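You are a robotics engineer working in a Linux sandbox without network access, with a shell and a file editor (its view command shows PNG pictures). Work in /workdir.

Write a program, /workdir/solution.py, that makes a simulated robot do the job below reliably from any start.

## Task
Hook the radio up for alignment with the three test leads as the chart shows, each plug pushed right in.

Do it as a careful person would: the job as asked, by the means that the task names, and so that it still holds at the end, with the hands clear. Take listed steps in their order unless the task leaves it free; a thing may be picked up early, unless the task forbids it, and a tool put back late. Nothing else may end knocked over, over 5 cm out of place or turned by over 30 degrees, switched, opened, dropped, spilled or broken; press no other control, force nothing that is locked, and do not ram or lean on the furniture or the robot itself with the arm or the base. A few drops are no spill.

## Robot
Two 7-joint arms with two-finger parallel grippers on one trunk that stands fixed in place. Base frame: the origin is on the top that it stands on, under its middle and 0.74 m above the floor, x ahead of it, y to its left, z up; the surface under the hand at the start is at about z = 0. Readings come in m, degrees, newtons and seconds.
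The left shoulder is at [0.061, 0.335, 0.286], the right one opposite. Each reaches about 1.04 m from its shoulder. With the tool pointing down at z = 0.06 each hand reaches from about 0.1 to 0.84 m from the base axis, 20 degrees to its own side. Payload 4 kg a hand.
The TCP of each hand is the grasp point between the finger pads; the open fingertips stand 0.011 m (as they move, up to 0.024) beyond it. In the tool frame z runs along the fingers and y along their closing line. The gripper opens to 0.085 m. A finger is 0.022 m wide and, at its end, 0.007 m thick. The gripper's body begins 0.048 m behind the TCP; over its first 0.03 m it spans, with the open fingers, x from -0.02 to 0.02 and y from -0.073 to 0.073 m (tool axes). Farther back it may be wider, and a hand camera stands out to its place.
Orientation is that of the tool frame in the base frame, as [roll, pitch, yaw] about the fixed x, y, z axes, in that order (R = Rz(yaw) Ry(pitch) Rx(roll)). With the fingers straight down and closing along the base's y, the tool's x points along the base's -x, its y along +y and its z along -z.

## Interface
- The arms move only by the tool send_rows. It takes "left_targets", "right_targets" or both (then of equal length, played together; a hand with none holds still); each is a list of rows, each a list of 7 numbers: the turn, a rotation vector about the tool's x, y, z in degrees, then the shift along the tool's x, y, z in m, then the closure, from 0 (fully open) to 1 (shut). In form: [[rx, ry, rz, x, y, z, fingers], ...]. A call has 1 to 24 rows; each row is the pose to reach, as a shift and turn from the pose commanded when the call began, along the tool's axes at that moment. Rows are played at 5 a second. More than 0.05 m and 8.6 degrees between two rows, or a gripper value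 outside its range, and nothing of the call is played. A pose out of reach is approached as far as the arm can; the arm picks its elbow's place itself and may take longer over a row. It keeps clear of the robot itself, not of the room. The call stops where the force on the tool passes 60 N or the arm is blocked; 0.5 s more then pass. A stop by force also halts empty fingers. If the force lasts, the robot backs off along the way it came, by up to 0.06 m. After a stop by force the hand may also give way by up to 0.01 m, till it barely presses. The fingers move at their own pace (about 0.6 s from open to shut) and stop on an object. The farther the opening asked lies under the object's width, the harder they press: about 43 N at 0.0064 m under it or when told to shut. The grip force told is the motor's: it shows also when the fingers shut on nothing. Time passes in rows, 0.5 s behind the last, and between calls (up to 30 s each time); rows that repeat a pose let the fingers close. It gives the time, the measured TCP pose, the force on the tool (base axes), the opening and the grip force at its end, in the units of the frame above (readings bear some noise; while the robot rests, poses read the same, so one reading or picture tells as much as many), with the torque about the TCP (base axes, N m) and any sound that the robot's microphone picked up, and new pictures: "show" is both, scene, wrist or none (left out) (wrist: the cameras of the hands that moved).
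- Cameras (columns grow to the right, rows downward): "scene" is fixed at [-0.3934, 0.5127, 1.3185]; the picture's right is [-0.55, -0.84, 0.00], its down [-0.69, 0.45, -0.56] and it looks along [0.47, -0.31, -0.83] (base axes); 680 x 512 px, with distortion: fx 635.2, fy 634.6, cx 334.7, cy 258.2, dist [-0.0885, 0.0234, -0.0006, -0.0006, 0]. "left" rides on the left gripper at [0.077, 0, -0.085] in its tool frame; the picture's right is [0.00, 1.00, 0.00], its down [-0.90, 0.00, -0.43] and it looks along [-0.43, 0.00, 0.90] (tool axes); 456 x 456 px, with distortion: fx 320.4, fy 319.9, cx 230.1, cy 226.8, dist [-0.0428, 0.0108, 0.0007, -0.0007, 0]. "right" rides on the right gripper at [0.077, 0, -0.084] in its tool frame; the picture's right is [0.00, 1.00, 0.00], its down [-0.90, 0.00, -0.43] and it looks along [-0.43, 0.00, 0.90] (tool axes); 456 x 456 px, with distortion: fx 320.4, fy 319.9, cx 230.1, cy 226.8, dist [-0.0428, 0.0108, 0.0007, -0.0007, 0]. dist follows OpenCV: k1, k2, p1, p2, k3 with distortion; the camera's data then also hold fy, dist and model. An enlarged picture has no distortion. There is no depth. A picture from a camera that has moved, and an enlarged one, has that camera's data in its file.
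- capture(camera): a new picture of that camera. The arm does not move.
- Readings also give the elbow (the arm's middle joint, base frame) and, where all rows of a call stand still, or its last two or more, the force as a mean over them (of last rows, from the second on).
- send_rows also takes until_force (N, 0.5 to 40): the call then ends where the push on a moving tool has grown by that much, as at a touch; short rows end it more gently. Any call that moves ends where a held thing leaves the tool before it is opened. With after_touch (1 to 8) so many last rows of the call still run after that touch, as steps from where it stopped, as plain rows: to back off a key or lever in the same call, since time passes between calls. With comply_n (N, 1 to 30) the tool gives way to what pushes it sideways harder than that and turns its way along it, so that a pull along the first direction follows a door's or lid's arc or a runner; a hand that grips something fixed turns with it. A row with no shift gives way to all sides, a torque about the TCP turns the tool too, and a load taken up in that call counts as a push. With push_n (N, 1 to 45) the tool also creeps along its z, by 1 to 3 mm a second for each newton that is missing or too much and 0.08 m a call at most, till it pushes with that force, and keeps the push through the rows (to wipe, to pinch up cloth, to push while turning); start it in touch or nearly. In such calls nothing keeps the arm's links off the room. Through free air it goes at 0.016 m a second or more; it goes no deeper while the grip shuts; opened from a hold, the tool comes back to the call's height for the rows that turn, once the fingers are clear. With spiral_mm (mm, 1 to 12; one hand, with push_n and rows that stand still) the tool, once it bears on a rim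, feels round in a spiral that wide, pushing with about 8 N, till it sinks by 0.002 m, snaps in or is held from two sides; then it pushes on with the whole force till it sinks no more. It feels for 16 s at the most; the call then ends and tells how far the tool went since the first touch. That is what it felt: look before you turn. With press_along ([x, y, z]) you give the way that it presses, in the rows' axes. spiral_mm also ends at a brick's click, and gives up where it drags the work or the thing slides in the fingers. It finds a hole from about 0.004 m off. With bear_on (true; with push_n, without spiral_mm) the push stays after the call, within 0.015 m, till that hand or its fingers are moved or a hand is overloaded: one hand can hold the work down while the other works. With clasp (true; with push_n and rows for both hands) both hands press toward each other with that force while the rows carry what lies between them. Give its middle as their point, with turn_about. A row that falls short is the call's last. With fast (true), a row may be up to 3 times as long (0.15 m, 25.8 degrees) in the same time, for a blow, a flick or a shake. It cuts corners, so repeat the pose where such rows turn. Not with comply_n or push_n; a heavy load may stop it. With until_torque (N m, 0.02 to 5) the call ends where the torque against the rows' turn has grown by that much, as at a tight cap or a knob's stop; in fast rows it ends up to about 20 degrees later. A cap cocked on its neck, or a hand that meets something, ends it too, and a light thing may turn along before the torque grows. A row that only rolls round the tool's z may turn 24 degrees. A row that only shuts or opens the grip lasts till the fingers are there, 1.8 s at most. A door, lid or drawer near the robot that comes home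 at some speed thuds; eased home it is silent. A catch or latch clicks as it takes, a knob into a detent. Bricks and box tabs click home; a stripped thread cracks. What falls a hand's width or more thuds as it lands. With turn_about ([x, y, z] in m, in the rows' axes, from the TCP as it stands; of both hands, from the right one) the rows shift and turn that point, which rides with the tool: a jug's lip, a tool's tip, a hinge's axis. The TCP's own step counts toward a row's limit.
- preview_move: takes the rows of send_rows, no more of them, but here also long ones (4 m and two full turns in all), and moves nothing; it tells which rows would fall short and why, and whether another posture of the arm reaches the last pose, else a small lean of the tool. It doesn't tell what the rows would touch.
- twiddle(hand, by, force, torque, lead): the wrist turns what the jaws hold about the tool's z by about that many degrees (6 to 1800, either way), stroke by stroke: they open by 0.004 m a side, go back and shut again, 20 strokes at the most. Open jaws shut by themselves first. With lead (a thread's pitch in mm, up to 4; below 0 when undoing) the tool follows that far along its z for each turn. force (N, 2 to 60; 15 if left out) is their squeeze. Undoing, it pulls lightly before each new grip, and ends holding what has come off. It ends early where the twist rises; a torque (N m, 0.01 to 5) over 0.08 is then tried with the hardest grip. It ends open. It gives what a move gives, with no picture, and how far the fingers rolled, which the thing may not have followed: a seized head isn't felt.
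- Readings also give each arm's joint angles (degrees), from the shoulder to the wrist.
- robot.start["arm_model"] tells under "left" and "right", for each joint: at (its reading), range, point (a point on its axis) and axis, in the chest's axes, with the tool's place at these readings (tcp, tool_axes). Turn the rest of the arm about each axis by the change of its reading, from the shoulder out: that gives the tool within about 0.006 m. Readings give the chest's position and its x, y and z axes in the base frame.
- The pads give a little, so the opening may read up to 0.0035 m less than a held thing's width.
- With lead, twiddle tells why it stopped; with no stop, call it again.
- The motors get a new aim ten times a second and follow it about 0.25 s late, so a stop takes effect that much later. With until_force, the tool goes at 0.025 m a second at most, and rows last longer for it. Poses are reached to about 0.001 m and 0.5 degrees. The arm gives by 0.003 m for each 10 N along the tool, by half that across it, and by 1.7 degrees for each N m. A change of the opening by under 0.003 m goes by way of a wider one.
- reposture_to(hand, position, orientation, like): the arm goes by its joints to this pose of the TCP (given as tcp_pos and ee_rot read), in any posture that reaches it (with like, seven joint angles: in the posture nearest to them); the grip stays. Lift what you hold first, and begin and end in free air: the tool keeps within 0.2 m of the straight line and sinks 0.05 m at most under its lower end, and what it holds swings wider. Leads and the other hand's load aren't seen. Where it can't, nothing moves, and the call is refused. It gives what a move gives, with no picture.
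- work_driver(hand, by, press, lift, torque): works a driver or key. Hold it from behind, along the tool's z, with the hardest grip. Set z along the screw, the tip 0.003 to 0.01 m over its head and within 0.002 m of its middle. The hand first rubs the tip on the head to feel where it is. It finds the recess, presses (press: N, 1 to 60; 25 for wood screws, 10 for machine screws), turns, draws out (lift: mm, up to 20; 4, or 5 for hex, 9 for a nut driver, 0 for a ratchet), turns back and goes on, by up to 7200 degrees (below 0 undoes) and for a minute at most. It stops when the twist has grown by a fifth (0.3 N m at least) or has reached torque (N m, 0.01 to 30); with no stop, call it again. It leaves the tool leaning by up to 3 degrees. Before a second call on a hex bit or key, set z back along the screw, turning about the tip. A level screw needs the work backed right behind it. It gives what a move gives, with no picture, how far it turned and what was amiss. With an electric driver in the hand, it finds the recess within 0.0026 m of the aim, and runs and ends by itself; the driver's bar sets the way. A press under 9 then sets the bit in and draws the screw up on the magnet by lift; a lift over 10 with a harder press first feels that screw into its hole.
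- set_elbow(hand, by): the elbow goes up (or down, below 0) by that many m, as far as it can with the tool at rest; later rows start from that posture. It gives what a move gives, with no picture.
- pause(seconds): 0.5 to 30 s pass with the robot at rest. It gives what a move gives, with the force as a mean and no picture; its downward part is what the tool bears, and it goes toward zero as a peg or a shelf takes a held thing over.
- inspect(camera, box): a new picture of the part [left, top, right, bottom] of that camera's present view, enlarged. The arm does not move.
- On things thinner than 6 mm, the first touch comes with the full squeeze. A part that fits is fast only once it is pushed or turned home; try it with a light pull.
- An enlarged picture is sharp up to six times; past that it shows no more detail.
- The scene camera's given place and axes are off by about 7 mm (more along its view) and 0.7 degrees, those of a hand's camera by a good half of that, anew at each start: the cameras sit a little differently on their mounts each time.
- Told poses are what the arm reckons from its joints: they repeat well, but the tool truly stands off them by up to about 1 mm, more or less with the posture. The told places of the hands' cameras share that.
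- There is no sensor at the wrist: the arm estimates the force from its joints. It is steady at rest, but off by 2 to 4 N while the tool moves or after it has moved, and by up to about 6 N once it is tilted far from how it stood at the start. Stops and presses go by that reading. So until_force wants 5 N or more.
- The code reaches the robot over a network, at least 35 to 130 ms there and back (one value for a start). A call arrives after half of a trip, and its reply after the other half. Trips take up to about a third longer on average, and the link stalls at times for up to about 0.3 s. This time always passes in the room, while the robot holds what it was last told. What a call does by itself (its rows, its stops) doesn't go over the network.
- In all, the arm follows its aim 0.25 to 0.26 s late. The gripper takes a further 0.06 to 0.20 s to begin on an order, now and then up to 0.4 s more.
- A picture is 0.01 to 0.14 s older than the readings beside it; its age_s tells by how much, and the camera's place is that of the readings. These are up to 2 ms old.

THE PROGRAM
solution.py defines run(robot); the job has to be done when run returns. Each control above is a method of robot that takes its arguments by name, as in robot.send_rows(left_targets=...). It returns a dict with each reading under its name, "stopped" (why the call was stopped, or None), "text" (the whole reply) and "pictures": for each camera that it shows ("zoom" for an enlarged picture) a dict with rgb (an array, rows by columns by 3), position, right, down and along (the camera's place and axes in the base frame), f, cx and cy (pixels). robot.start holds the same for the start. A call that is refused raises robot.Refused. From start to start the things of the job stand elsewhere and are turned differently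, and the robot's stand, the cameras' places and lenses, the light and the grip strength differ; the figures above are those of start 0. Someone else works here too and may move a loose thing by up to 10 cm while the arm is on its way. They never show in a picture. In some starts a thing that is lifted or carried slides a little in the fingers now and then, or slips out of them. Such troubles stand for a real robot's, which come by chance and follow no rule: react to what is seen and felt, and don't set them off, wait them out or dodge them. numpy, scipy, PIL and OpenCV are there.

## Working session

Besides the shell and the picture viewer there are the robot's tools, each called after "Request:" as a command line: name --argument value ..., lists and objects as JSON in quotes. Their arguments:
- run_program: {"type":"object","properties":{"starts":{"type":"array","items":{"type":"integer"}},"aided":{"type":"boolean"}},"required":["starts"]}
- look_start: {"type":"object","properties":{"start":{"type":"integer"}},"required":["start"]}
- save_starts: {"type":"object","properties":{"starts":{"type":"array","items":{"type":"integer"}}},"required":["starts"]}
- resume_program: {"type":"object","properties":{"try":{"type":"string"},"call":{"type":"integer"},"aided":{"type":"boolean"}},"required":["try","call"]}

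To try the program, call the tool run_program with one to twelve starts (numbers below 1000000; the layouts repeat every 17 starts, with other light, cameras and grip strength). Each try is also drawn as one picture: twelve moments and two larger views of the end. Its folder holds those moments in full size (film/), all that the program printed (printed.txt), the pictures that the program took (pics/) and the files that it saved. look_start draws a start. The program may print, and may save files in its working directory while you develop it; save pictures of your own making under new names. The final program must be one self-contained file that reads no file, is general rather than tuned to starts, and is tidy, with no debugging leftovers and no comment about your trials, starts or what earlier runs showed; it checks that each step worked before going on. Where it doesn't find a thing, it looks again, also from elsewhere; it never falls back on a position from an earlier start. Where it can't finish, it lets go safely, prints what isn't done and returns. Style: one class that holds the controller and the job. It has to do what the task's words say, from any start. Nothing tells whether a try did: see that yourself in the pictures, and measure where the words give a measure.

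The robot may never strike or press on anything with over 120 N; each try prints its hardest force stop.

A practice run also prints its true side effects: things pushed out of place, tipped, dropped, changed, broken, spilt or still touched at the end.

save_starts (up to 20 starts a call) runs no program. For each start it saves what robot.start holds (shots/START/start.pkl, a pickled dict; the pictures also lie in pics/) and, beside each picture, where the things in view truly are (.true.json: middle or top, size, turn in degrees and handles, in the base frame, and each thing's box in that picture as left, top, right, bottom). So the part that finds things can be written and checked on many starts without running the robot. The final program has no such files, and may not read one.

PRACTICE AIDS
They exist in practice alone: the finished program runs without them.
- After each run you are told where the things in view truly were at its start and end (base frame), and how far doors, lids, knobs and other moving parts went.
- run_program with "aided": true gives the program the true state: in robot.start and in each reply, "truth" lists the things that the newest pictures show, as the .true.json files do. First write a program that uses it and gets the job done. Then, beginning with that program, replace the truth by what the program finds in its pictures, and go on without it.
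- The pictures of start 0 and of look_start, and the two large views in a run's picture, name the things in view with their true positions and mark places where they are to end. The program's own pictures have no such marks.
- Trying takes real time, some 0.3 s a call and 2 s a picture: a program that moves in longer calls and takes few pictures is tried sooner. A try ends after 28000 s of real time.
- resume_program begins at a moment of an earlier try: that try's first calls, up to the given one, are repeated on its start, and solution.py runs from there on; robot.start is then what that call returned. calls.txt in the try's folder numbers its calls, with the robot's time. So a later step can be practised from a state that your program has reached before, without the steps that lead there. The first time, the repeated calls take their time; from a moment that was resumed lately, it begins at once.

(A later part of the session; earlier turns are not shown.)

```bash
cd /workdir; ls; ls dev; cat dev/build.sh; wc -l dev/p*.py dev/debug.py; cat dev/p1_head.py dev/p2_room.py
```

```text
dev
pics
runs
shots
solution.py
start0
aided.py
b_board.png
base.py
build.sh
c_board.png
debug.py
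e1.py
e2.py
e3.py
e4.py
e5.py
e5h.py
e6.py
layouts.txt
lib.py
m0.png
m1.png
m2.png
mock.py
mock0.py
mont.py
ortho.py
p1_head.py
p2_room.py
p3_vis.py
p4_ctrl.py
p4_old.py
p5_see.py
p6_job.py
p6_old.py
pk.py
quiet.py
rod.py
t.py
t2.py
t3.py
tile.py
v.png
#!/bin/bash
cd /workdir/dev; cat p1_head.py p2_room.py p3_vis.py p4_ctrl.py p5_see.py p6_job.py "$@" > ../solution.py; python3 -m pyflakes ../solution.py 2>/dev/null; python3 -c "import ast;ast.parse(open('/workdir/solution.py').read())"; wc -l ../solution.py
  134 dev/p1_head.py
   81 dev/p2_room.py
  376 dev/p3_vis.py
  267 dev/p4_ctrl.py
  256 dev/p4_old.py
  148 dev/p5_see.py
  330 dev/p6_job.py
  204 dev/p6_old.py
    8 dev/pk.py
   51 dev/debug.py
 1855 total
"""Hooks the radio up for alignment with the three test leads.

For each lead, one hand takes a plug off the bench with a slanted grip and lifts it until the other plug hangs
free. The other hand takes that one in the air. Each hand then sets its plug over its socket by sight and pushes it
in until it snaps home. Lengths are in m, and angles in degrees unless they are rotation vectors.
"""
from collections import namedtuple
from functools import lru_cache
from itertools import product

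import cv2
import numpy as np
from scipy.spatial.transform import Rotation, Slerp

HANDS = ("left", "right")
OTHER = {"left": "right", "right": "left"}
SIDE = {"left": 1.0, "right": -1.0}
AHEAD, LEFT, UP = np.eye(3)

JOINT_MARGIN = 5.0
FINGERTIP = 0.024
FULL_OPENING = 0.085
PLUG_OPENING = 0.034

# Instruments: place along the board (to the left), width and paint.
INSTRUMENTS = {"generator": (0.2675, 0.15, (60, 110, 140)), "radio": (0.0875, 0.18, (230, 218, 175)),
               "meter": (-0.1075, 0.18, (150, 150, 153)), "speaker": (-0.2775, 0.13, (135, 75, 45))}
# Sockets: their instrument, and their place to the left of its middle.
SOCKETS = {"AF OUT": ("generator", 0.0375), "RF OUT": ("generator", -0.0375),
           "AERIAL": ("radio", 0.06), "PICK-UP": ("radio", 0.0), "SPEAKER": ("radio", -0.06),
           "3 OHM": ("meter", 0.06), "15 OHM": ("meter", 0.0), "OUT": ("meter", -0.06), "IN": ("speaker", 0.0)}
# What the chart shows: for each lead, the socket at its left end and at its right end.
CHART = {"red": {"left": "RF OUT", "right": "AERIAL"}, "yellow": {"left": "SPEAKER", "right": "15 OHM"},
         "blue": {"left": "OUT", "right": "IN"}}
PANEL_HEIGHT, PANEL_DEPTH, SOCKET_ROW, SOCKET_RADIUS = 0.068, 0.13, -0.04, 0.011
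CHART_WIDTH, CHART_LENGTH, CHART_LEAN = 0.42, 0.305, 30.0
WHITE, BLACK = (230, 228, 222), (55, 55, 57)

BODY_WIDTH, BODY_LENGTH, BOOT_LENGTH = 0.014, 0.032, 0.010
PIN_LENGTH = {"red": 0.0095, "yellow": 0.030, "blue": 0.030}
PIN_RADIUS = {"red": 0.00275, "yellow": 0.0032, "blue": 0.0032}
LEAD_PAINT = {"red": (215, 45, 40), "yellow": (235, 195, 40), "blue": (35, 70, 205)}
HUES = {"red": (1.0, 13.0), "yellow": (47.0, 20.0), "blue": (232.0, 17.0)}
SLANTS, STEEP_SLANTS = (30, 35, 40, 45), (60, 75, 90, 110, 130)
GRIP_DOUBT = (0.004, 0.0007, 0.004, 0.015, 0.15, 0.03)
LYING_DOUBT = (0.0001, 0.01, 0.01, 0.2, 0.003, 0.05)
FREE_DOUBT = (0.015, 0.015, 0.015, 0.1, 0.1, 0.3)
LEAD_SPAN = 0.26
HANG_HEIGHT, HANG_DROP = 0.53, 0.335

Plug = namedtuple("Plug", "centre top across along")
View = namedtuple("View", "rgb position axes focal centre")
Sight = namedtuple("Sight", "view shade outline")
Goal = namedtuple("Goal", "position axes cost then", defaults=(0.0, ()))


class Setback(Exception):
    """A step did not work out."""


def unit(v):
    v = np.asarray(v, float)
    return v / np.maximum(np.linalg.norm(v, axis=-1, keepdims=True), 1e-12)


def norm(v):
    return np.linalg.norm(v, axis=-1)


def turn(rotvec):
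    """Rotation matrix of a rotation vector in radians."""
    return Rotation.from_rotvec(rotvec).as_matrix()


def heading(degrees):
    """Level unit vector that is turned by that much from straight ahead."""
    return np.array([np.cos(np.radians(degrees)), np.sin(np.radians(degrees)), 0.0])


def slanted_axes(along, side, slant):
    """Tool axes for a plug that points `along`, with the hand `slant` degrees off its axis toward `side`."""
    side = unit(side - along * (side @ along))
    s, c = np.sin(np.radians(slant)), np.cos(np.radians(slant))
    z, x = along * c - side * s, along * s + side * c
    return np.column_stack([x, np.cross(z, x), z])


# ---------------------------------------------------------------- arm model

def arm_frames(arm, q):
    """TCP, tool axes, joint places and joint axes for rows of joint angles."""
    q = np.atleast_2d(q)
    angle = np.radians(q - arm["at"])[:, :, None, None]
    steps = np.eye(3) + np.sin(angle) * arm["cross"] + (1 - np.cos(angle)) * (arm["cross"] @ arm["cross"])
    axes = np.broadcast_to(np.eye(3), (len(q), 3, 3))
    place = np.broadcast_to(arm["point"][0], (len(q), 3))
    places, pivots = [], []
    for i in range(7):
        places.append(place)
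        pivots.append(axes @ arm["axis"][i])
        axes = axes @ steps[:, i]
        place = place + axes @ (arm["point"][i + 1] - arm["point"][i])
    return place, axes @ arm["tool"], np.stack(places, 1), np.stack(pivots, 1)


def arm_solve(arm, position, axes, q, rounds=40):
    """Joint angles near each row of q that reach the pose, and which rows got there."""
    q = np.array(np.atleast_2d(q), float)
    for _ in range(rounds):
        tcp, tool, places, pivots = arm_frames(arm, q)
        twist = Rotation.from_matrix(axes @ tool.transpose(0, 2, 1)).as_rotvec()
        error = np.hstack([position - tcp, 0.3 * twist])
        reached = norm(error) < 2e-4
        if reached.all():
            break
        jt = np.concatenate([np.cross(pivots, tcp[:, None] - places), 0.3 * pivots], 2)
        pull = np.linalg.solve(jt.transpose(0, 2, 1) @ jt + 1e-4 * np.eye(6), error[..., None])
        step = np.degrees(jt @ pull)[..., 0]
        q += step * np.minimum(1, 25 / (np.abs(step).max(1, keepdims=True) + 1e-9))
    return q, reached


def joint_room(arm, q):
    """Degrees that are left to the nearest joint limit."""
    return np.minimum(q - arm["range"][:, 0], arm["range"][:, 1] - q).min(-1)


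def read_arm(start, hand):
    model = start["arm_model"][hand]
    axis = unit(model["axis"])
    u, _, vt = np.linalg.svd(np.array(model["tool_axes"]).T)
    return {"at": np.array(model["at"]), "range": np.array(model["range"]), "axis": axis, "tool": u @ vt,
            "point": np.vstack([model["point"], model["tcp"]]) + start["chest position"],
            "cross": np.cross(np.eye(3), axis[:, None])}


def arm_postures(arm, position, axes, near, rng, seeds):
    """Postures for each of several poses: the joint angles, and the pose that each row reaches."""
    which = np.repeat(np.arange(len(position)), seeds)
    q = rng.uniform(arm["range"][:, 0], arm["range"][:, 1], (len(which), 7))
    q[::seeds] = near
    q, reached = arm_solve(arm, position[which], axes[which], q, 30)
    q, which = q[reached], which[reached]
    if not len(q):
        return q, which
    q = np.vstack([q, q * [1, -1, 1, 1, 1, 1, 1] + [180, 0, 180, 0, 0, 0, 0]])
    q = np.vstack([q, q * [1, 1, 1, 1, 1, -1, 1] + [0, 0, 0, 0, 180, 0, 180]])
    which = np.tile(which, 4)
    q, reached = arm_solve(arm, position[which], axes[which], q, 5)
    q = (q + 180) % 360 - 180
    reached &= joint_room(arm, q) > JOINT_MARGIN
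    return q[reached], which[reached]


def arm_follow(arm, q, positions, axes):
    """Postures that the arm takes along paths of poses (paths by steps), and which paths it can follow."""
    q = np.broadcast_to(q, (len(positions), 7))
    limit = np.minimum(JOINT_MARGIN, joint_room(arm, q) - 1)
    track, followed = [], np.ones(len(q), bool)
    for k in range(positions.shape[1]):
        after, reached = arm_solve(arm, positions[:, k], axes[:, k], q, 4)
        followed &= reached & (np.abs(after - q).max(1) < 20) & (joint_room(arm, after) > limit)
        track.append(after)
        q = after
    return np.stack(track, 1), followed


def tool_balls(opening):
    """Balls (x, y, z, radius) in the tool frame that cover wrist, cameras, gripper and fingers."""
    half = opening / 2
    reach = FINGERTIP - 0.013 * (opening / FULL_OPENING) ** 2
    balls = [(0, 0, z, 0.05) for z in (-0.26, -0.22, -0.18, -0.145)]
    balls += [(0, 0, -0.112, 0.047), (0.083, 0, -0.098, 0.027), (0.055, 0, -0.152, 0.03)]
    for s in (-1, 1):
        balls += [(0.055, s * 0.03, -0.152, 0.03), (0, s * 0.02, -0.078, 0.028), (0, s * 0.05, -0.075, 0.027),
                  (0, s * (0.03 + half / 2), -0.045, 0.025), (0, s * (half + 0.012), reach - 0.045, 0.017),
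                  (0, s * (half + 0.006), reach - 0.024, 0.012)]
        balls += [(x, s * (half + 0.004), reach - 0.004, 0.004) for x in (-0.007, 0.007)]
    return np.array(balls)


def arm_balls(arm, q, tool):
    """Centres and radii of balls that cover the arm: 5 of the column, 6 upper arm, 6 forearm, then the tool."""
    tcp, axes, places, _ = arm_frames(arm, q)
    shoulder, elbow, wrist = places[:, 1:2], places[:, 3:4], places[:, 5:6]
    share = np.linspace(0, 1, 7)[1:, None]
    column = shoulder - UP * np.linspace(0.25, 0, 5)[:, None]
    centres = np.concatenate([column, shoulder + share * (elbow - shoulder), elbow + share * (wrist - elbow),
                              tcp[:, None] + tool[:, :3] @ axes.transpose(0, 2, 1)], 1)
    radii = np.r_[[0.055] * 4, 0.07, [0.06] * 5, 0.075, [0.055] * 5, 0.06, tool[:, 3]]
    return centres.astype(np.float32), radii.astype(np.float32)


def ball_gap(centres, radii, other_centres, other_radii):
    """Least gap between two sets of balls, for each posture."""
    squared = ((centres ** 2).sum(-1)[..., None] + (other_centres ** 2).sum(-1)[..., None, :]
               - 2 * centres @ np.swapaxes(other_centres, -1, -2))
    return ((np.sqrt(np.maximum(squared, 0)) - other_radii).min(-1) - radii).min(-1)


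def box(low, high, origin=np.zeros(3), axes=np.eye(3)):
    """A box between two corners of a frame, as its middle, axes and half sizes."""
    low, high = np.array(low, float), np.array(high, float)
    return origin + axes @ (low + high) / 2, axes, np.abs(high - low) / 2


def box_distance(points, boxes):
    """Distance of points from the nearest box; below zero inside."""
    flat = np.ascontiguousarray(np.reshape(points, (-1, 3)).T, np.float32)
    nearest = np.full(flat.shape[1], np.inf, np.float32)
    for middle, axes, half in boxes:
        out = np.abs(np.float32(axes.T) @ flat - np.float32(axes.T @ middle)[:, None]) - np.float32(half)[:, None]
        distance = np.sqrt((np.maximum(out, 0) ** 2).sum(0)) + np.minimum(out.max(0), 0)
        nearest = np.minimum(nearest, distance)
    return nearest.reshape(np.shape(points)[:-1])
```

```bash
cd /workdir; cat dev/p3_vis.py
```

```text
def place_frame(place):
    """Origin and axes of a place (x, y, turn) on the bench."""
    return np.array([place[0], place[1], 0.0]), turn(UP * np.radians(place[2]))


def placed(place, points):
    origin, axes = place_frame(place)
    return origin + points @ axes.T


def chart_frame(place):
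    """Origin (middle of the lower edge) and axes of the leaning chart."""
    origin, axes = place_frame(place)
    return origin, axes @ turn(LEFT * np.radians(CHART_LEAN))


def plug_axes(plug):
    return np.column_stack(plug[1:])


def carried(plug, origin, axes):
    """A plug that is given in a frame, in the frame that holds that one."""
    return Plug(origin + axes @ plug.centre, *(axes @ plug_axes(plug)).T)


def moved(plug, change):
    """The plug after a shift and a turn, both in its own axes."""
    return carried(Plug(change[:3], *turn(change[3:6]).T), plug.centre, plug_axes(plug))


def plug_at(centre, along, roll=0.0):
    """A plug with a flat on top, or rolled from that about its axis."""
    return Plug(centre, *(slanted_axes(along, UP + 1e-3 * AHEAD, 0) @ turn(UP * np.radians(roll))).T)


def grip_place(slant, depth):
    """Middle of the plug's body in the tool frame, its axis `depth` inside the foremost corner of the pads."""
    s, c = np.sin(np.radians(slant)), np.cos(np.radians(slant))
    corner = np.array([-0.011 * np.clip((90 - slant) / 25, -1, 1), 0, FINGERTIP])
    return corner + depth * np.array([c, 0, -s]) + 0.003 * np.array([s, 0, c])


def grip_slant(grip):
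    return np.degrees(np.arctan2(grip.along[0], grip.along[2]))


# ---------------------------------------------------------------- pictures

def picture_axes(picture):
    return np.column_stack([picture["right"], picture["down"], picture["along"]])


def project(view, points):
    local = (points - view.position) @ view.axes
    return view.centre + view.focal * local[..., :2] / np.maximum(local[..., 2:], 1e-3)


def sight_line(view, pixel):
    return unit(view.axes @ np.r_[(pixel - view.centre) / view.focal, 1])


def scale_at(view, point):
    """Pixels for each metre at that point."""
    return view.focal / max((point - view.position) @ view.axes[:, 2], 0.03)


def sample(image, pixels):
    """Values of a picture at rows of pixels; NaN outside it."""
    return cv2.remap(image, np.float32(pixels), None, cv2.INTER_LINEAR, borderValue=(np.nan,) * 3)


def tint(view, colour):
    """How much each pixel has the lead's colour, from 0 to 1."""
    hue, saturation, value = cv2.split(cv2.cvtColor(cv2.GaussianBlur(view.rgb, (0, 0), 0.9), cv2.COLOR_RGB2HSV))
    middle, spread = HUES[colour]
    off = ((hue - middle + 180) % 360 - 180) / spread
    return np.clip((saturation * value / (value + 8) - 0.2) / 0.6, 0, 1) / (1 + off ** 4)


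def gloom(view):
    """How dark and grey each pixel is, as sockets and fingers are."""
    _, saturation, value = cv2.split(cv2.cvtColor(cv2.GaussianBlur(view.rgb, (0, 0), 0.9), cv2.COLOR_RGB2HSV))
    return -np.log(value + 8) - saturation * value / (value + 8)


def grid(*ranges):
    return np.stack(np.meshgrid(*ranges, indexing="ij"), -1).reshape(-1, len(ranges))


def around(reach, step):
    return np.arange(-reach, reach + step / 2, step)


def ring(radius, count, height=0.0):
    angles = (np.arange(count) + 0.5) * 2 * np.pi / count
    return np.column_stack([radius * np.cos(angles), radius * np.sin(angles), np.full(count, height)])


def outline(view, corners, part=slice(None), count=80):
    """Points round the outline of a convex part, as weights of the corners, and their normals in the picture."""
    pixels, one = project(view, corners[part]), np.eye(len(corners))[part]
    hull = cv2.convexHull(np.float32(pixels), returnPoints=False).ravel()
    sides = pixels[np.roll(hull, -1)] - pixels[hull]
    way = np.r_[0, np.cumsum(norm(sides) + 1e-6)]
    share, side = np.modf(np.interp((np.arange(count) + 0.5) / count * way[-1], way, np.arange(len(way))))
    side = side.astype(int)
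    weights = (1 - share[:, None]) * one[hull[side]] + share[:, None] * one[np.roll(hull, -1)[side]]
    return weights, unit(sides[side, ::-1] * [1, -1])


@lru_cache
def plug_corners(colour):
    """Corners of a plug's eight-sided body (32), boot (16) and pin (16). The pin points along z."""
    radius, half, pin = BODY_WIDTH / 2 / np.cos(np.pi / 8), BODY_LENGTH / 2, PIN_RADIUS[colour]
    rings = [(radius - 0.0004, half), (radius, half - 0.0004), (radius, 0.001 - half), (radius - 0.001, -half),
             (0.0045, -half), (0.0032, -half - BOOT_LENGTH), (pin, half), (pin, half + PIN_LENGTH[colour])]
    return np.vstack([ring(size, 8, height) for size, height in rings])


def plug_outline(view, corners):
    """Outline of what shows of a plug's colour: its body, less the boot or the pin where that stands in front."""
    body = outline(view, corners, slice(32))
    rear, front = corners[32:40].mean(0), corners[48:56].mean(0)
    level = (view.position - rear) @ unit(front - rear)
    if 0 < level < BODY_LENGTH:
        return body
    cover = outline(view, corners, slice(32, 48) if level <= 0 else slice(48, 64), 40)
    on_body, on_cover = project(view, body[0] @ corners), project(view, cover[0] @ corners)
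    free = ((on_body[:, None] - on_cover) * cover[1]).sum(2).max(1) > 0
    over = ((on_cover[:, None] - on_body) * body[1]).sum(2).max(1) < 0
    return np.vstack([body[0][free], cover[0][over]]), np.vstack([body[1][free], -cover[1][over]])


def plug_creases(view, corners):
    """Points on the long edges between the faces of a plug that are in view, with normals to their darker side."""
    front, rear, one = corners[8:16], corners[16:24], np.eye(len(corners))
    facing = np.argsort(-unit(front - front.mean(0)) @ (view.position - front.mean(0)))[:2]
    share = np.linspace(0.1, 0.9, 14)[:, None, None]
    weights = (1 - share) * one[8 + facing] + share * one[16 + facing]
    normals = unit((project(view, front) - project(view, rear))[facing, ::-1] * [1, -1])
    pixels, step = project(view, weights @ corners), 0.0015 * scale_at(view, corners[0]) * normals
    fall = np.nansum(sample(view.rgb, pixels - step) - sample(view.rgb, pixels + step), (0, 2))
    return np.vstack(weights), np.tile(normals * np.where(fall < 0, -1, 1)[:, None], (len(share), 1))


def plug_sights(view, colour):
    return [Sight(view, tint(view, colour), plug_outline),
            Sight(view, 1.5 * np.log(cv2.GaussianBlur(view.rgb.sum(2), (0, 0), 0.9) + 20), plug_creases)]


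def outline_scores(sight, corners, shifts, slack=0.0008):
    """For each shift of a body, the share of its outline across which the shade falls off."""
    weights, normals = sight.outline(sight.view, corners)
    pixels = project(sight.view, weights @ corners + shifts[:, None])
    step = slack * scale_at(sight.view, corners[0]) * normals
    fall = sample(sight.shade, pixels - step) - sample(sight.shade, pixels + step)
    return np.clip(np.nan_to_num(fall) / 0.3, -1, 1).mean(1)


def trace(sight, corners, reach):
    """Edges of the shade within `reach` pixels of a body's outline: weights, normals, and pixels (NaN for none)."""
    weights, normals = sight.outline(sight.view, corners)
    pixels = project(sight.view, weights @ corners)
    steps = np.arange(-int(reach) - 2, int(reach) + 3)
    profile = sample(sight.shade, pixels[:, None] + steps[:, None] * normals[:, None])
    fall = np.nan_to_num(profile[:, :-4] - profile[:, 4:]) * (1 - 0.4 * (steps[2:-2] / reach) ** 2)
    pixels = pixels + steps[2:-2][fall.argmax(1), None] * normals
    colours = sample(sight.view.rgb, pixels[:, None] + np.linspace(-3, 3, 13)[:, None] * normals[:, None])
    colours -= colours[:, -1:]
    inside = (colours * colours[:, :1]).sum(2) / ((colours[:, :1] ** 2).sum(2) + 1e-6)
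    fine = inside.sum(1) / 2 - 3.25
    fine[(fall.max(1) < 0.1) | (np.abs(fine) > 2.5)] = np.nan
    return weights, normals, pixels + fine[:, None] * normals


def fit_outlines(sights, bodies, doubt, reach, first=None):
    """Fits numbers so that the outlines of bodies lie on edges.

    `bodies` gives for these numbers the corners of one body for each sight. The numbers are zero to within their
    doubt, and the edges are within `reach` at first. Returns the numbers and, for each sight, the share of the
    outline that lies on an edge.
    """
    def misses(numbers):
        return [np.nan_to_num(((project(sight.view, weights @ corners) - pixels) * normals).sum(1), nan=99.0)
                for sight, corners, (weights, normals, pixels) in zip(sights, bodies(numbers * doubt), edges)]

    doubt = np.asarray(doubt, float)
    numbers = np.zeros(len(doubt)) if first is None else first / doubt
    for share in (1, 1, 0.6, 0.4, 0.2, 0.1, 0, 0):
        shapes = bodies(numbers * doubt)
        reaches = [3 + share * reach * scale_at(sight.view, corners[0]) for sight, corners in zip(sights, shapes)]
        edges = list(map(trace, sights, shapes, reaches))
        slack = np.concatenate([np.full(len(edge[0]), pixels / 4) for edge, pixels in zip(edges, reaches)])
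        miss, step = np.concatenate(misses(numbers)), np.zeros(len(doubt))
        slopes = np.array([np.concatenate(misses(numbers + 0.01 * one)) - miss for one in np.eye(len(doubt))]) / 0.01
        for _ in range(5):
            weighted = slopes / (slack * (1 + ((miss + step @ slopes) / (2 * slack)) ** 2)) ** 2
            step = -np.linalg.solve(weighted @ slopes.T + np.eye(len(doubt)), weighted @ miss + numbers)
        numbers = numbers + step
    return numbers * doubt, np.array([np.exp(-(miss / 1.2) ** 2).mean() for miss in misses(numbers)])


def see_fingers(view, tcp, axes):
    """How far off their true place (tool axes) the wide open fingertips appear; None if they are not seen well."""
    edge = np.array([(-10.7, 0, -35), (-10.7, 0, -3.3), (-9.7, 0, -1), (-7.4, 0, 0), (7.4, 0, 0), (9.7, 0, -1),
                     (9.7, 6, -1)]) / 1000 + [0, FULL_OPENING / 2, 0.011]
    fingers, sight = [tcp + (edge * [1, side, 1]) @ axes.T for side in (-1, 1)], Sight(view, gloom(view), outline)
    shifts = grid(around(0.011, 0.001), around(0.011, 0.001), around(0.021, 0.0015)) @ view.axes.T
    first = shifts[sum(outline_scores(sight, finger, shifts) for finger in fingers).argmax()]
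    shift, shares = fit_outlines([sight] * 2, lambda shift: fingers + shift, [0.005] * 3, 0.0005, first)
    return shift @ axes if shares.min() > 0.35 else None


def socket_corners(mouth):
    return mouth + ring(SOCKET_RADIUS, 40)


def see_socket(view, mouth, reach):
    """Where on the panel the socket near `mouth` appears; None if it is not seen well."""
    sight, shifts = Sight(view, gloom(view), outline), grid(around(reach, 0.001), around(reach, 0.001), [0.0])
    corners = socket_corners(mouth)
    first = shifts[outline_scores(sight, corners, shifts).argmax()]
    shift, shares = fit_outlines([sight], lambda shift: [corners + shift], [0.01, 0.01, 0.001], 0.001, first)
    return mouth + shift if shares[0] > 0.3 else None


def panel_patches(name, shift=0.0):
    """Coloured patches (middle, half sizes, colour) of an instrument's panel, `shift` to the left."""
    _, width, paint = INSTRUMENTS[name]
    patches = [(0, 0, PANEL_DEPTH / 2, width / 2, paint)]
    patches += [(SOCKET_ROW, y, 0.0098, 0.0098, BLACK) for owner, y in SOCKETS.values() if owner == name]
    if name == "speaker":
        patches += [(0.018, 0, 0.022, 0.022, BLACK)]
    else:
        patches += [(0.024, 0.017, 0.02, 0.042, WHITE), (0.025, 0.031 - width / 2, 0.011, 0.011, BLACK)]
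    return [((x, y + shift, PANEL_HEIGHT), (a, b, 0), colour) for x, y, a, b, colour in patches]


def chart_patches():
    """Coloured patches of the chart, in its own frame."""
    patches = [(0, CHART_LENGTH / 2, CHART_WIDTH / 2, CHART_LENGTH / 2, WHITE)]
    for height, (colour, ends) in zip((0.23, 0.165, 0.1), CHART.items()):
        patches += [(0, height - 0.009, 0.064, 0.005, LEAD_PAINT[colour])]
        patches += [(0.131 * SIDE[end], height, 0.067, 0.028, INSTRUMENTS[SOCKETS[name][0]][2])
                    for end, name in ends.items()]
    return [((0, y, z), (0, a, b), colour) for y, z, a, b, colour in patches]


def tone(rgb):
    """Colours on a scale on which the light only adds, and on which hue counts for more than brightness."""
    logs = np.log(np.float32(rgb) + 25)
    return logs - 0.6 * logs.mean(-1, keepdims=True)


def likeness(views, points, colours, places, blur):
    """For each place (x, y, turn) of the points, how well they match their colours, and the share of them in view."""
    spun = np.exp(1j * np.radians(places[:, 2:])) * (points[:, 0] + 1j * points[:, 1])
    points = np.stack(np.broadcast_arrays(places[:, :1] + spun.real, places[:, 1:2] + spun.imag, points[:, 2]), -1)
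    total, count = 0.0, 1e-9
    for view in views:
        soft = cv2.GaussianBlur(tone(view.rgb), (0, 0), blur * view.focal / norm(points.mean((0, 1)) - view.position))
        down, right = (np.indices(soft.shape[:2]) - view.centre[::-1, None, None]) / view.focal
        soft[(down > 0.53) | ((down > 0.1) & (np.abs(right) > 0.29))] = np.nan  # the gripper's part of the picture
        seen = sample(soft, project(view, points))
        there = np.isfinite(seen)
        number = there.sum(1, keepdims=True)
        a, b = [np.where(there, values, np.float32(0)) for values in (seen, tone(colours))]
        a, b = [(values - values.sum(1, keepdims=True) / np.float32(number + 1e-6)) * there for values in (a, b)]
        match = (a * b).sum((1, 2)) / np.sqrt((a * a).sum((1, 2)) * (b * b).sum((1, 2)) + 0.1)
        total, count = total + match * number[:, 0, 0], count + number[:, 0, 0]
    return total / count, count / len(colours)


def locate(views, patches, place, reach, lean=0.0):
    """The place (x, y, turn) within reach of the given one at which the patches show, and their likeness there."""
    middles, halves, paints = map(np.array, zip(*patches))
    points = np.random.default_rng(0).uniform((middles - halves).min(0), (middles + halves).max(0), (1500, 3))
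    inside = (np.abs(points[:, None] - middles) < halves + 1e-6).all(2)
    colours = paints[::-1][inside[:, ::-1].argmax(1)][inside.any(1)]
    points = points[inside.any(1)] @ turn(LEFT * np.radians(lean)).T
    for step, count in ((0.015, 200), (0.005, 600), (0.0015, 1500)):
        steps = step * np.array([1, 1, 200])
        places = place + grid(*map(around, reach, steps))
        match, share = likeness(views, points[:count], colours[:count], places, step / 2.5)
        best = np.argmax(match * share / (share + 0.15))
        place, reach = places[best], steps * 4 / 3
    return place, match[best] * min(1.0, share[best] / 0.5)


def plug_body(colour, plug, change=np.zeros(6)):
    """Corners of a plug after a small change of its pose."""
    plug = moved(plug, change)
    return plug.centre + plug_corners(colour) @ plug_axes(plug).T


def blobs(view, colour, distance):
    """Pixels in the middle of patches of the lead's colour that are as thick as a plug, the most marked first."""
    shrink = min(1.0, 1000 * distance / view.focal)
    shade = cv2.resize(tint(view, colour), None, fx=shrink, fy=shrink, interpolation=cv2.INTER_AREA)
    scale = shrink * view.focal / distance
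    thin, wide = [cv2.getStructuringElement(cv2.MORPH_ELLIPSE, (int(size * scale) | 1,) * 2) for size in (0.0085, 0.04)]
    thick = cv2.morphologyEx(shade, cv2.MORPH_OPEN, thin) - cv2.morphologyEx(shade, cv2.MORPH_OPEN, wide)
    count, labels, sizes, middles = cv2.connectedComponentsWithStats(np.uint8(thick > 0.22))
    found = [k for k in range(1, count) if 0.2 < sizes[k, 4] / scale ** 2 / (BODY_WIDTH * BODY_LENGTH) < 5]
    return [(middles[k] + 0.5) / shrink - 0.5 for k in sorted(found, key=lambda k: -thick[labels == k].mean())]


def boot_sign(sight, plug):
    """Above zero where the black boot and the cable show behind the plug rather than in front of it."""
    steps = BODY_LENGTH / 2 + np.array([0.004, 0.006, 0.008, 0.013, 0.015, 0.017])
    pixels = project(sight.view, plug.centre + np.outer([-1, 1], steps)[..., None] * plug.along)
    signs = np.hstack([-0.5 * np.log(sample(sight.view.rgb, pixels[:, :3]).max(2) + 8),
                       sample(sight.shade, pixels[:, 3:])])
    return np.nan_to_num(signs[0] - signs[1]).sum() / 3


def see_plug(view, colour, guesses, doubt):
    """The plug that fits the view best among those near the guesses, and how well it fits (0 to 1)."""
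    sights, tried, fits = plug_sights(view, colour), [], []
    shifts = grid(around(0.012, 0.002), around(0.012, 0.002), [0.0]) @ view.axes.T
    for guess in guesses:
        scores = outline_scores(sights[0], plug_body(colour, guess), shifts, 0.002)
        guess = guess._replace(centre=guess.centre + shifts[scores.argmax()])
        tried.append((scores.max() + 0.3 * np.tanh(2 * boot_sign(sights[0], guess)), guess))
    for _, guess in sorted(tried, key=lambda entry: -entry[0])[:6]:
        change, _ = fit_outlines(sights[:1], lambda change: [plug_body(colour, guess, change)], doubt, 0.003)
        change, shares = fit_outlines(sights, lambda change: [plug_body(colour, guess, change)] * 2, doubt, 0.0015,
                                      change)
        plug = moved(guess, change)
        fits.append((plug, shares @ [0.75, 0.25] * (boot_sign(sights[0], plug) > 0.1)))
    return max(fits, key=lambda fit: fit[1])


def gripped_outline(view, corners):
    """A plug's outline without the stretches along the pads, which mirror its colour."""
    weights, normals = plug_outline(view, corners)
    _, across, along = (weights @ plug_corners("red")).T
    free = (np.abs(across) < 0.0065) | (along > 0.009)
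    return weights[free], normals[free]


def gripped_sights(view, colour):
    body, creases = plug_sights(view, colour)
    return [body._replace(outline=gripped_outline), creases]


def see_gripped(view, colour, plug):
    """The plug between the fingers, which may have slid and swivelled from where it was, and how well it fits."""
    sights, fits = gripped_sights(view, colour), []
    shifts = grid(around(0.008, 0.004), around(0.001, 0.0005), around(0.012, 0.0005))
    for swivel in (0.0, -0.2, 0.2, -0.45, 0.45):
        corners = plug_body(colour, plug, np.array([0, 0, 0, 0, swivel, 0]))
        scores = outline_scores(sights[0], corners, shifts @ plug_axes(plug).T) - 4 * norm(shifts)
        change, shares = fit_outlines(sights, lambda change: [plug_body(colour, plug, change)] * 2, GRIP_DOUBT, 0.0015,
                                      np.r_[shifts[scores.argmax()], 0, swivel, 0])
        fits.append((moved(plug, change), shares @ [0.7, 0.3] - 0.1 * abs(change[4])))
    return max(fits, key=lambda fit: fit[1])


def see_over_socket(own, side, colour, plug, mouth):
    """Refines a gripped plug and the socket under it with a view from the side, whose own place is less sure."""
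    def bodies(numbers):
        shapes = [plug_body(colour, plug, numbers)] * 2 + [socket_corners(mouth + numbers[6:9])]
        return shapes + [corners + numbers[9:] for corners in shapes]

    sights = [*gripped_sights(own, colour), Sight(own, gloom(own), outline),
              *gripped_sights(side, colour), Sight(side, gloom(side), outline)]
    shifts = grid(around(0.009, 0.0005), around(0.009, 0.0005), [0.0]) @ side.axes.T
    shift = shifts[np.argmax(outline_scores(sights[5], socket_corners(mouth), shifts) - 25 * norm(shifts))]
    slides = np.outer(around(0.008, 0.0005), unit(plug.centre - own.position))
    slide = slides[np.argmax(outline_scores(sights[3], plug_body(colour, plug) + shift, slides) - 15 * norm(slides))]
    numbers, shares = fit_outlines(sights, bodies, [*GRIP_DOUBT, 0.003, 0.003, 0.001, 0.003, 0.003, 0.003], 0.002,
                                   np.r_[slide @ plug_axes(plug), np.zeros(6), shift])
    return (moved(plug, numbers), mouth + numbers[6:9]) if shares[3] > 0.2 else (plug, mouth)
```

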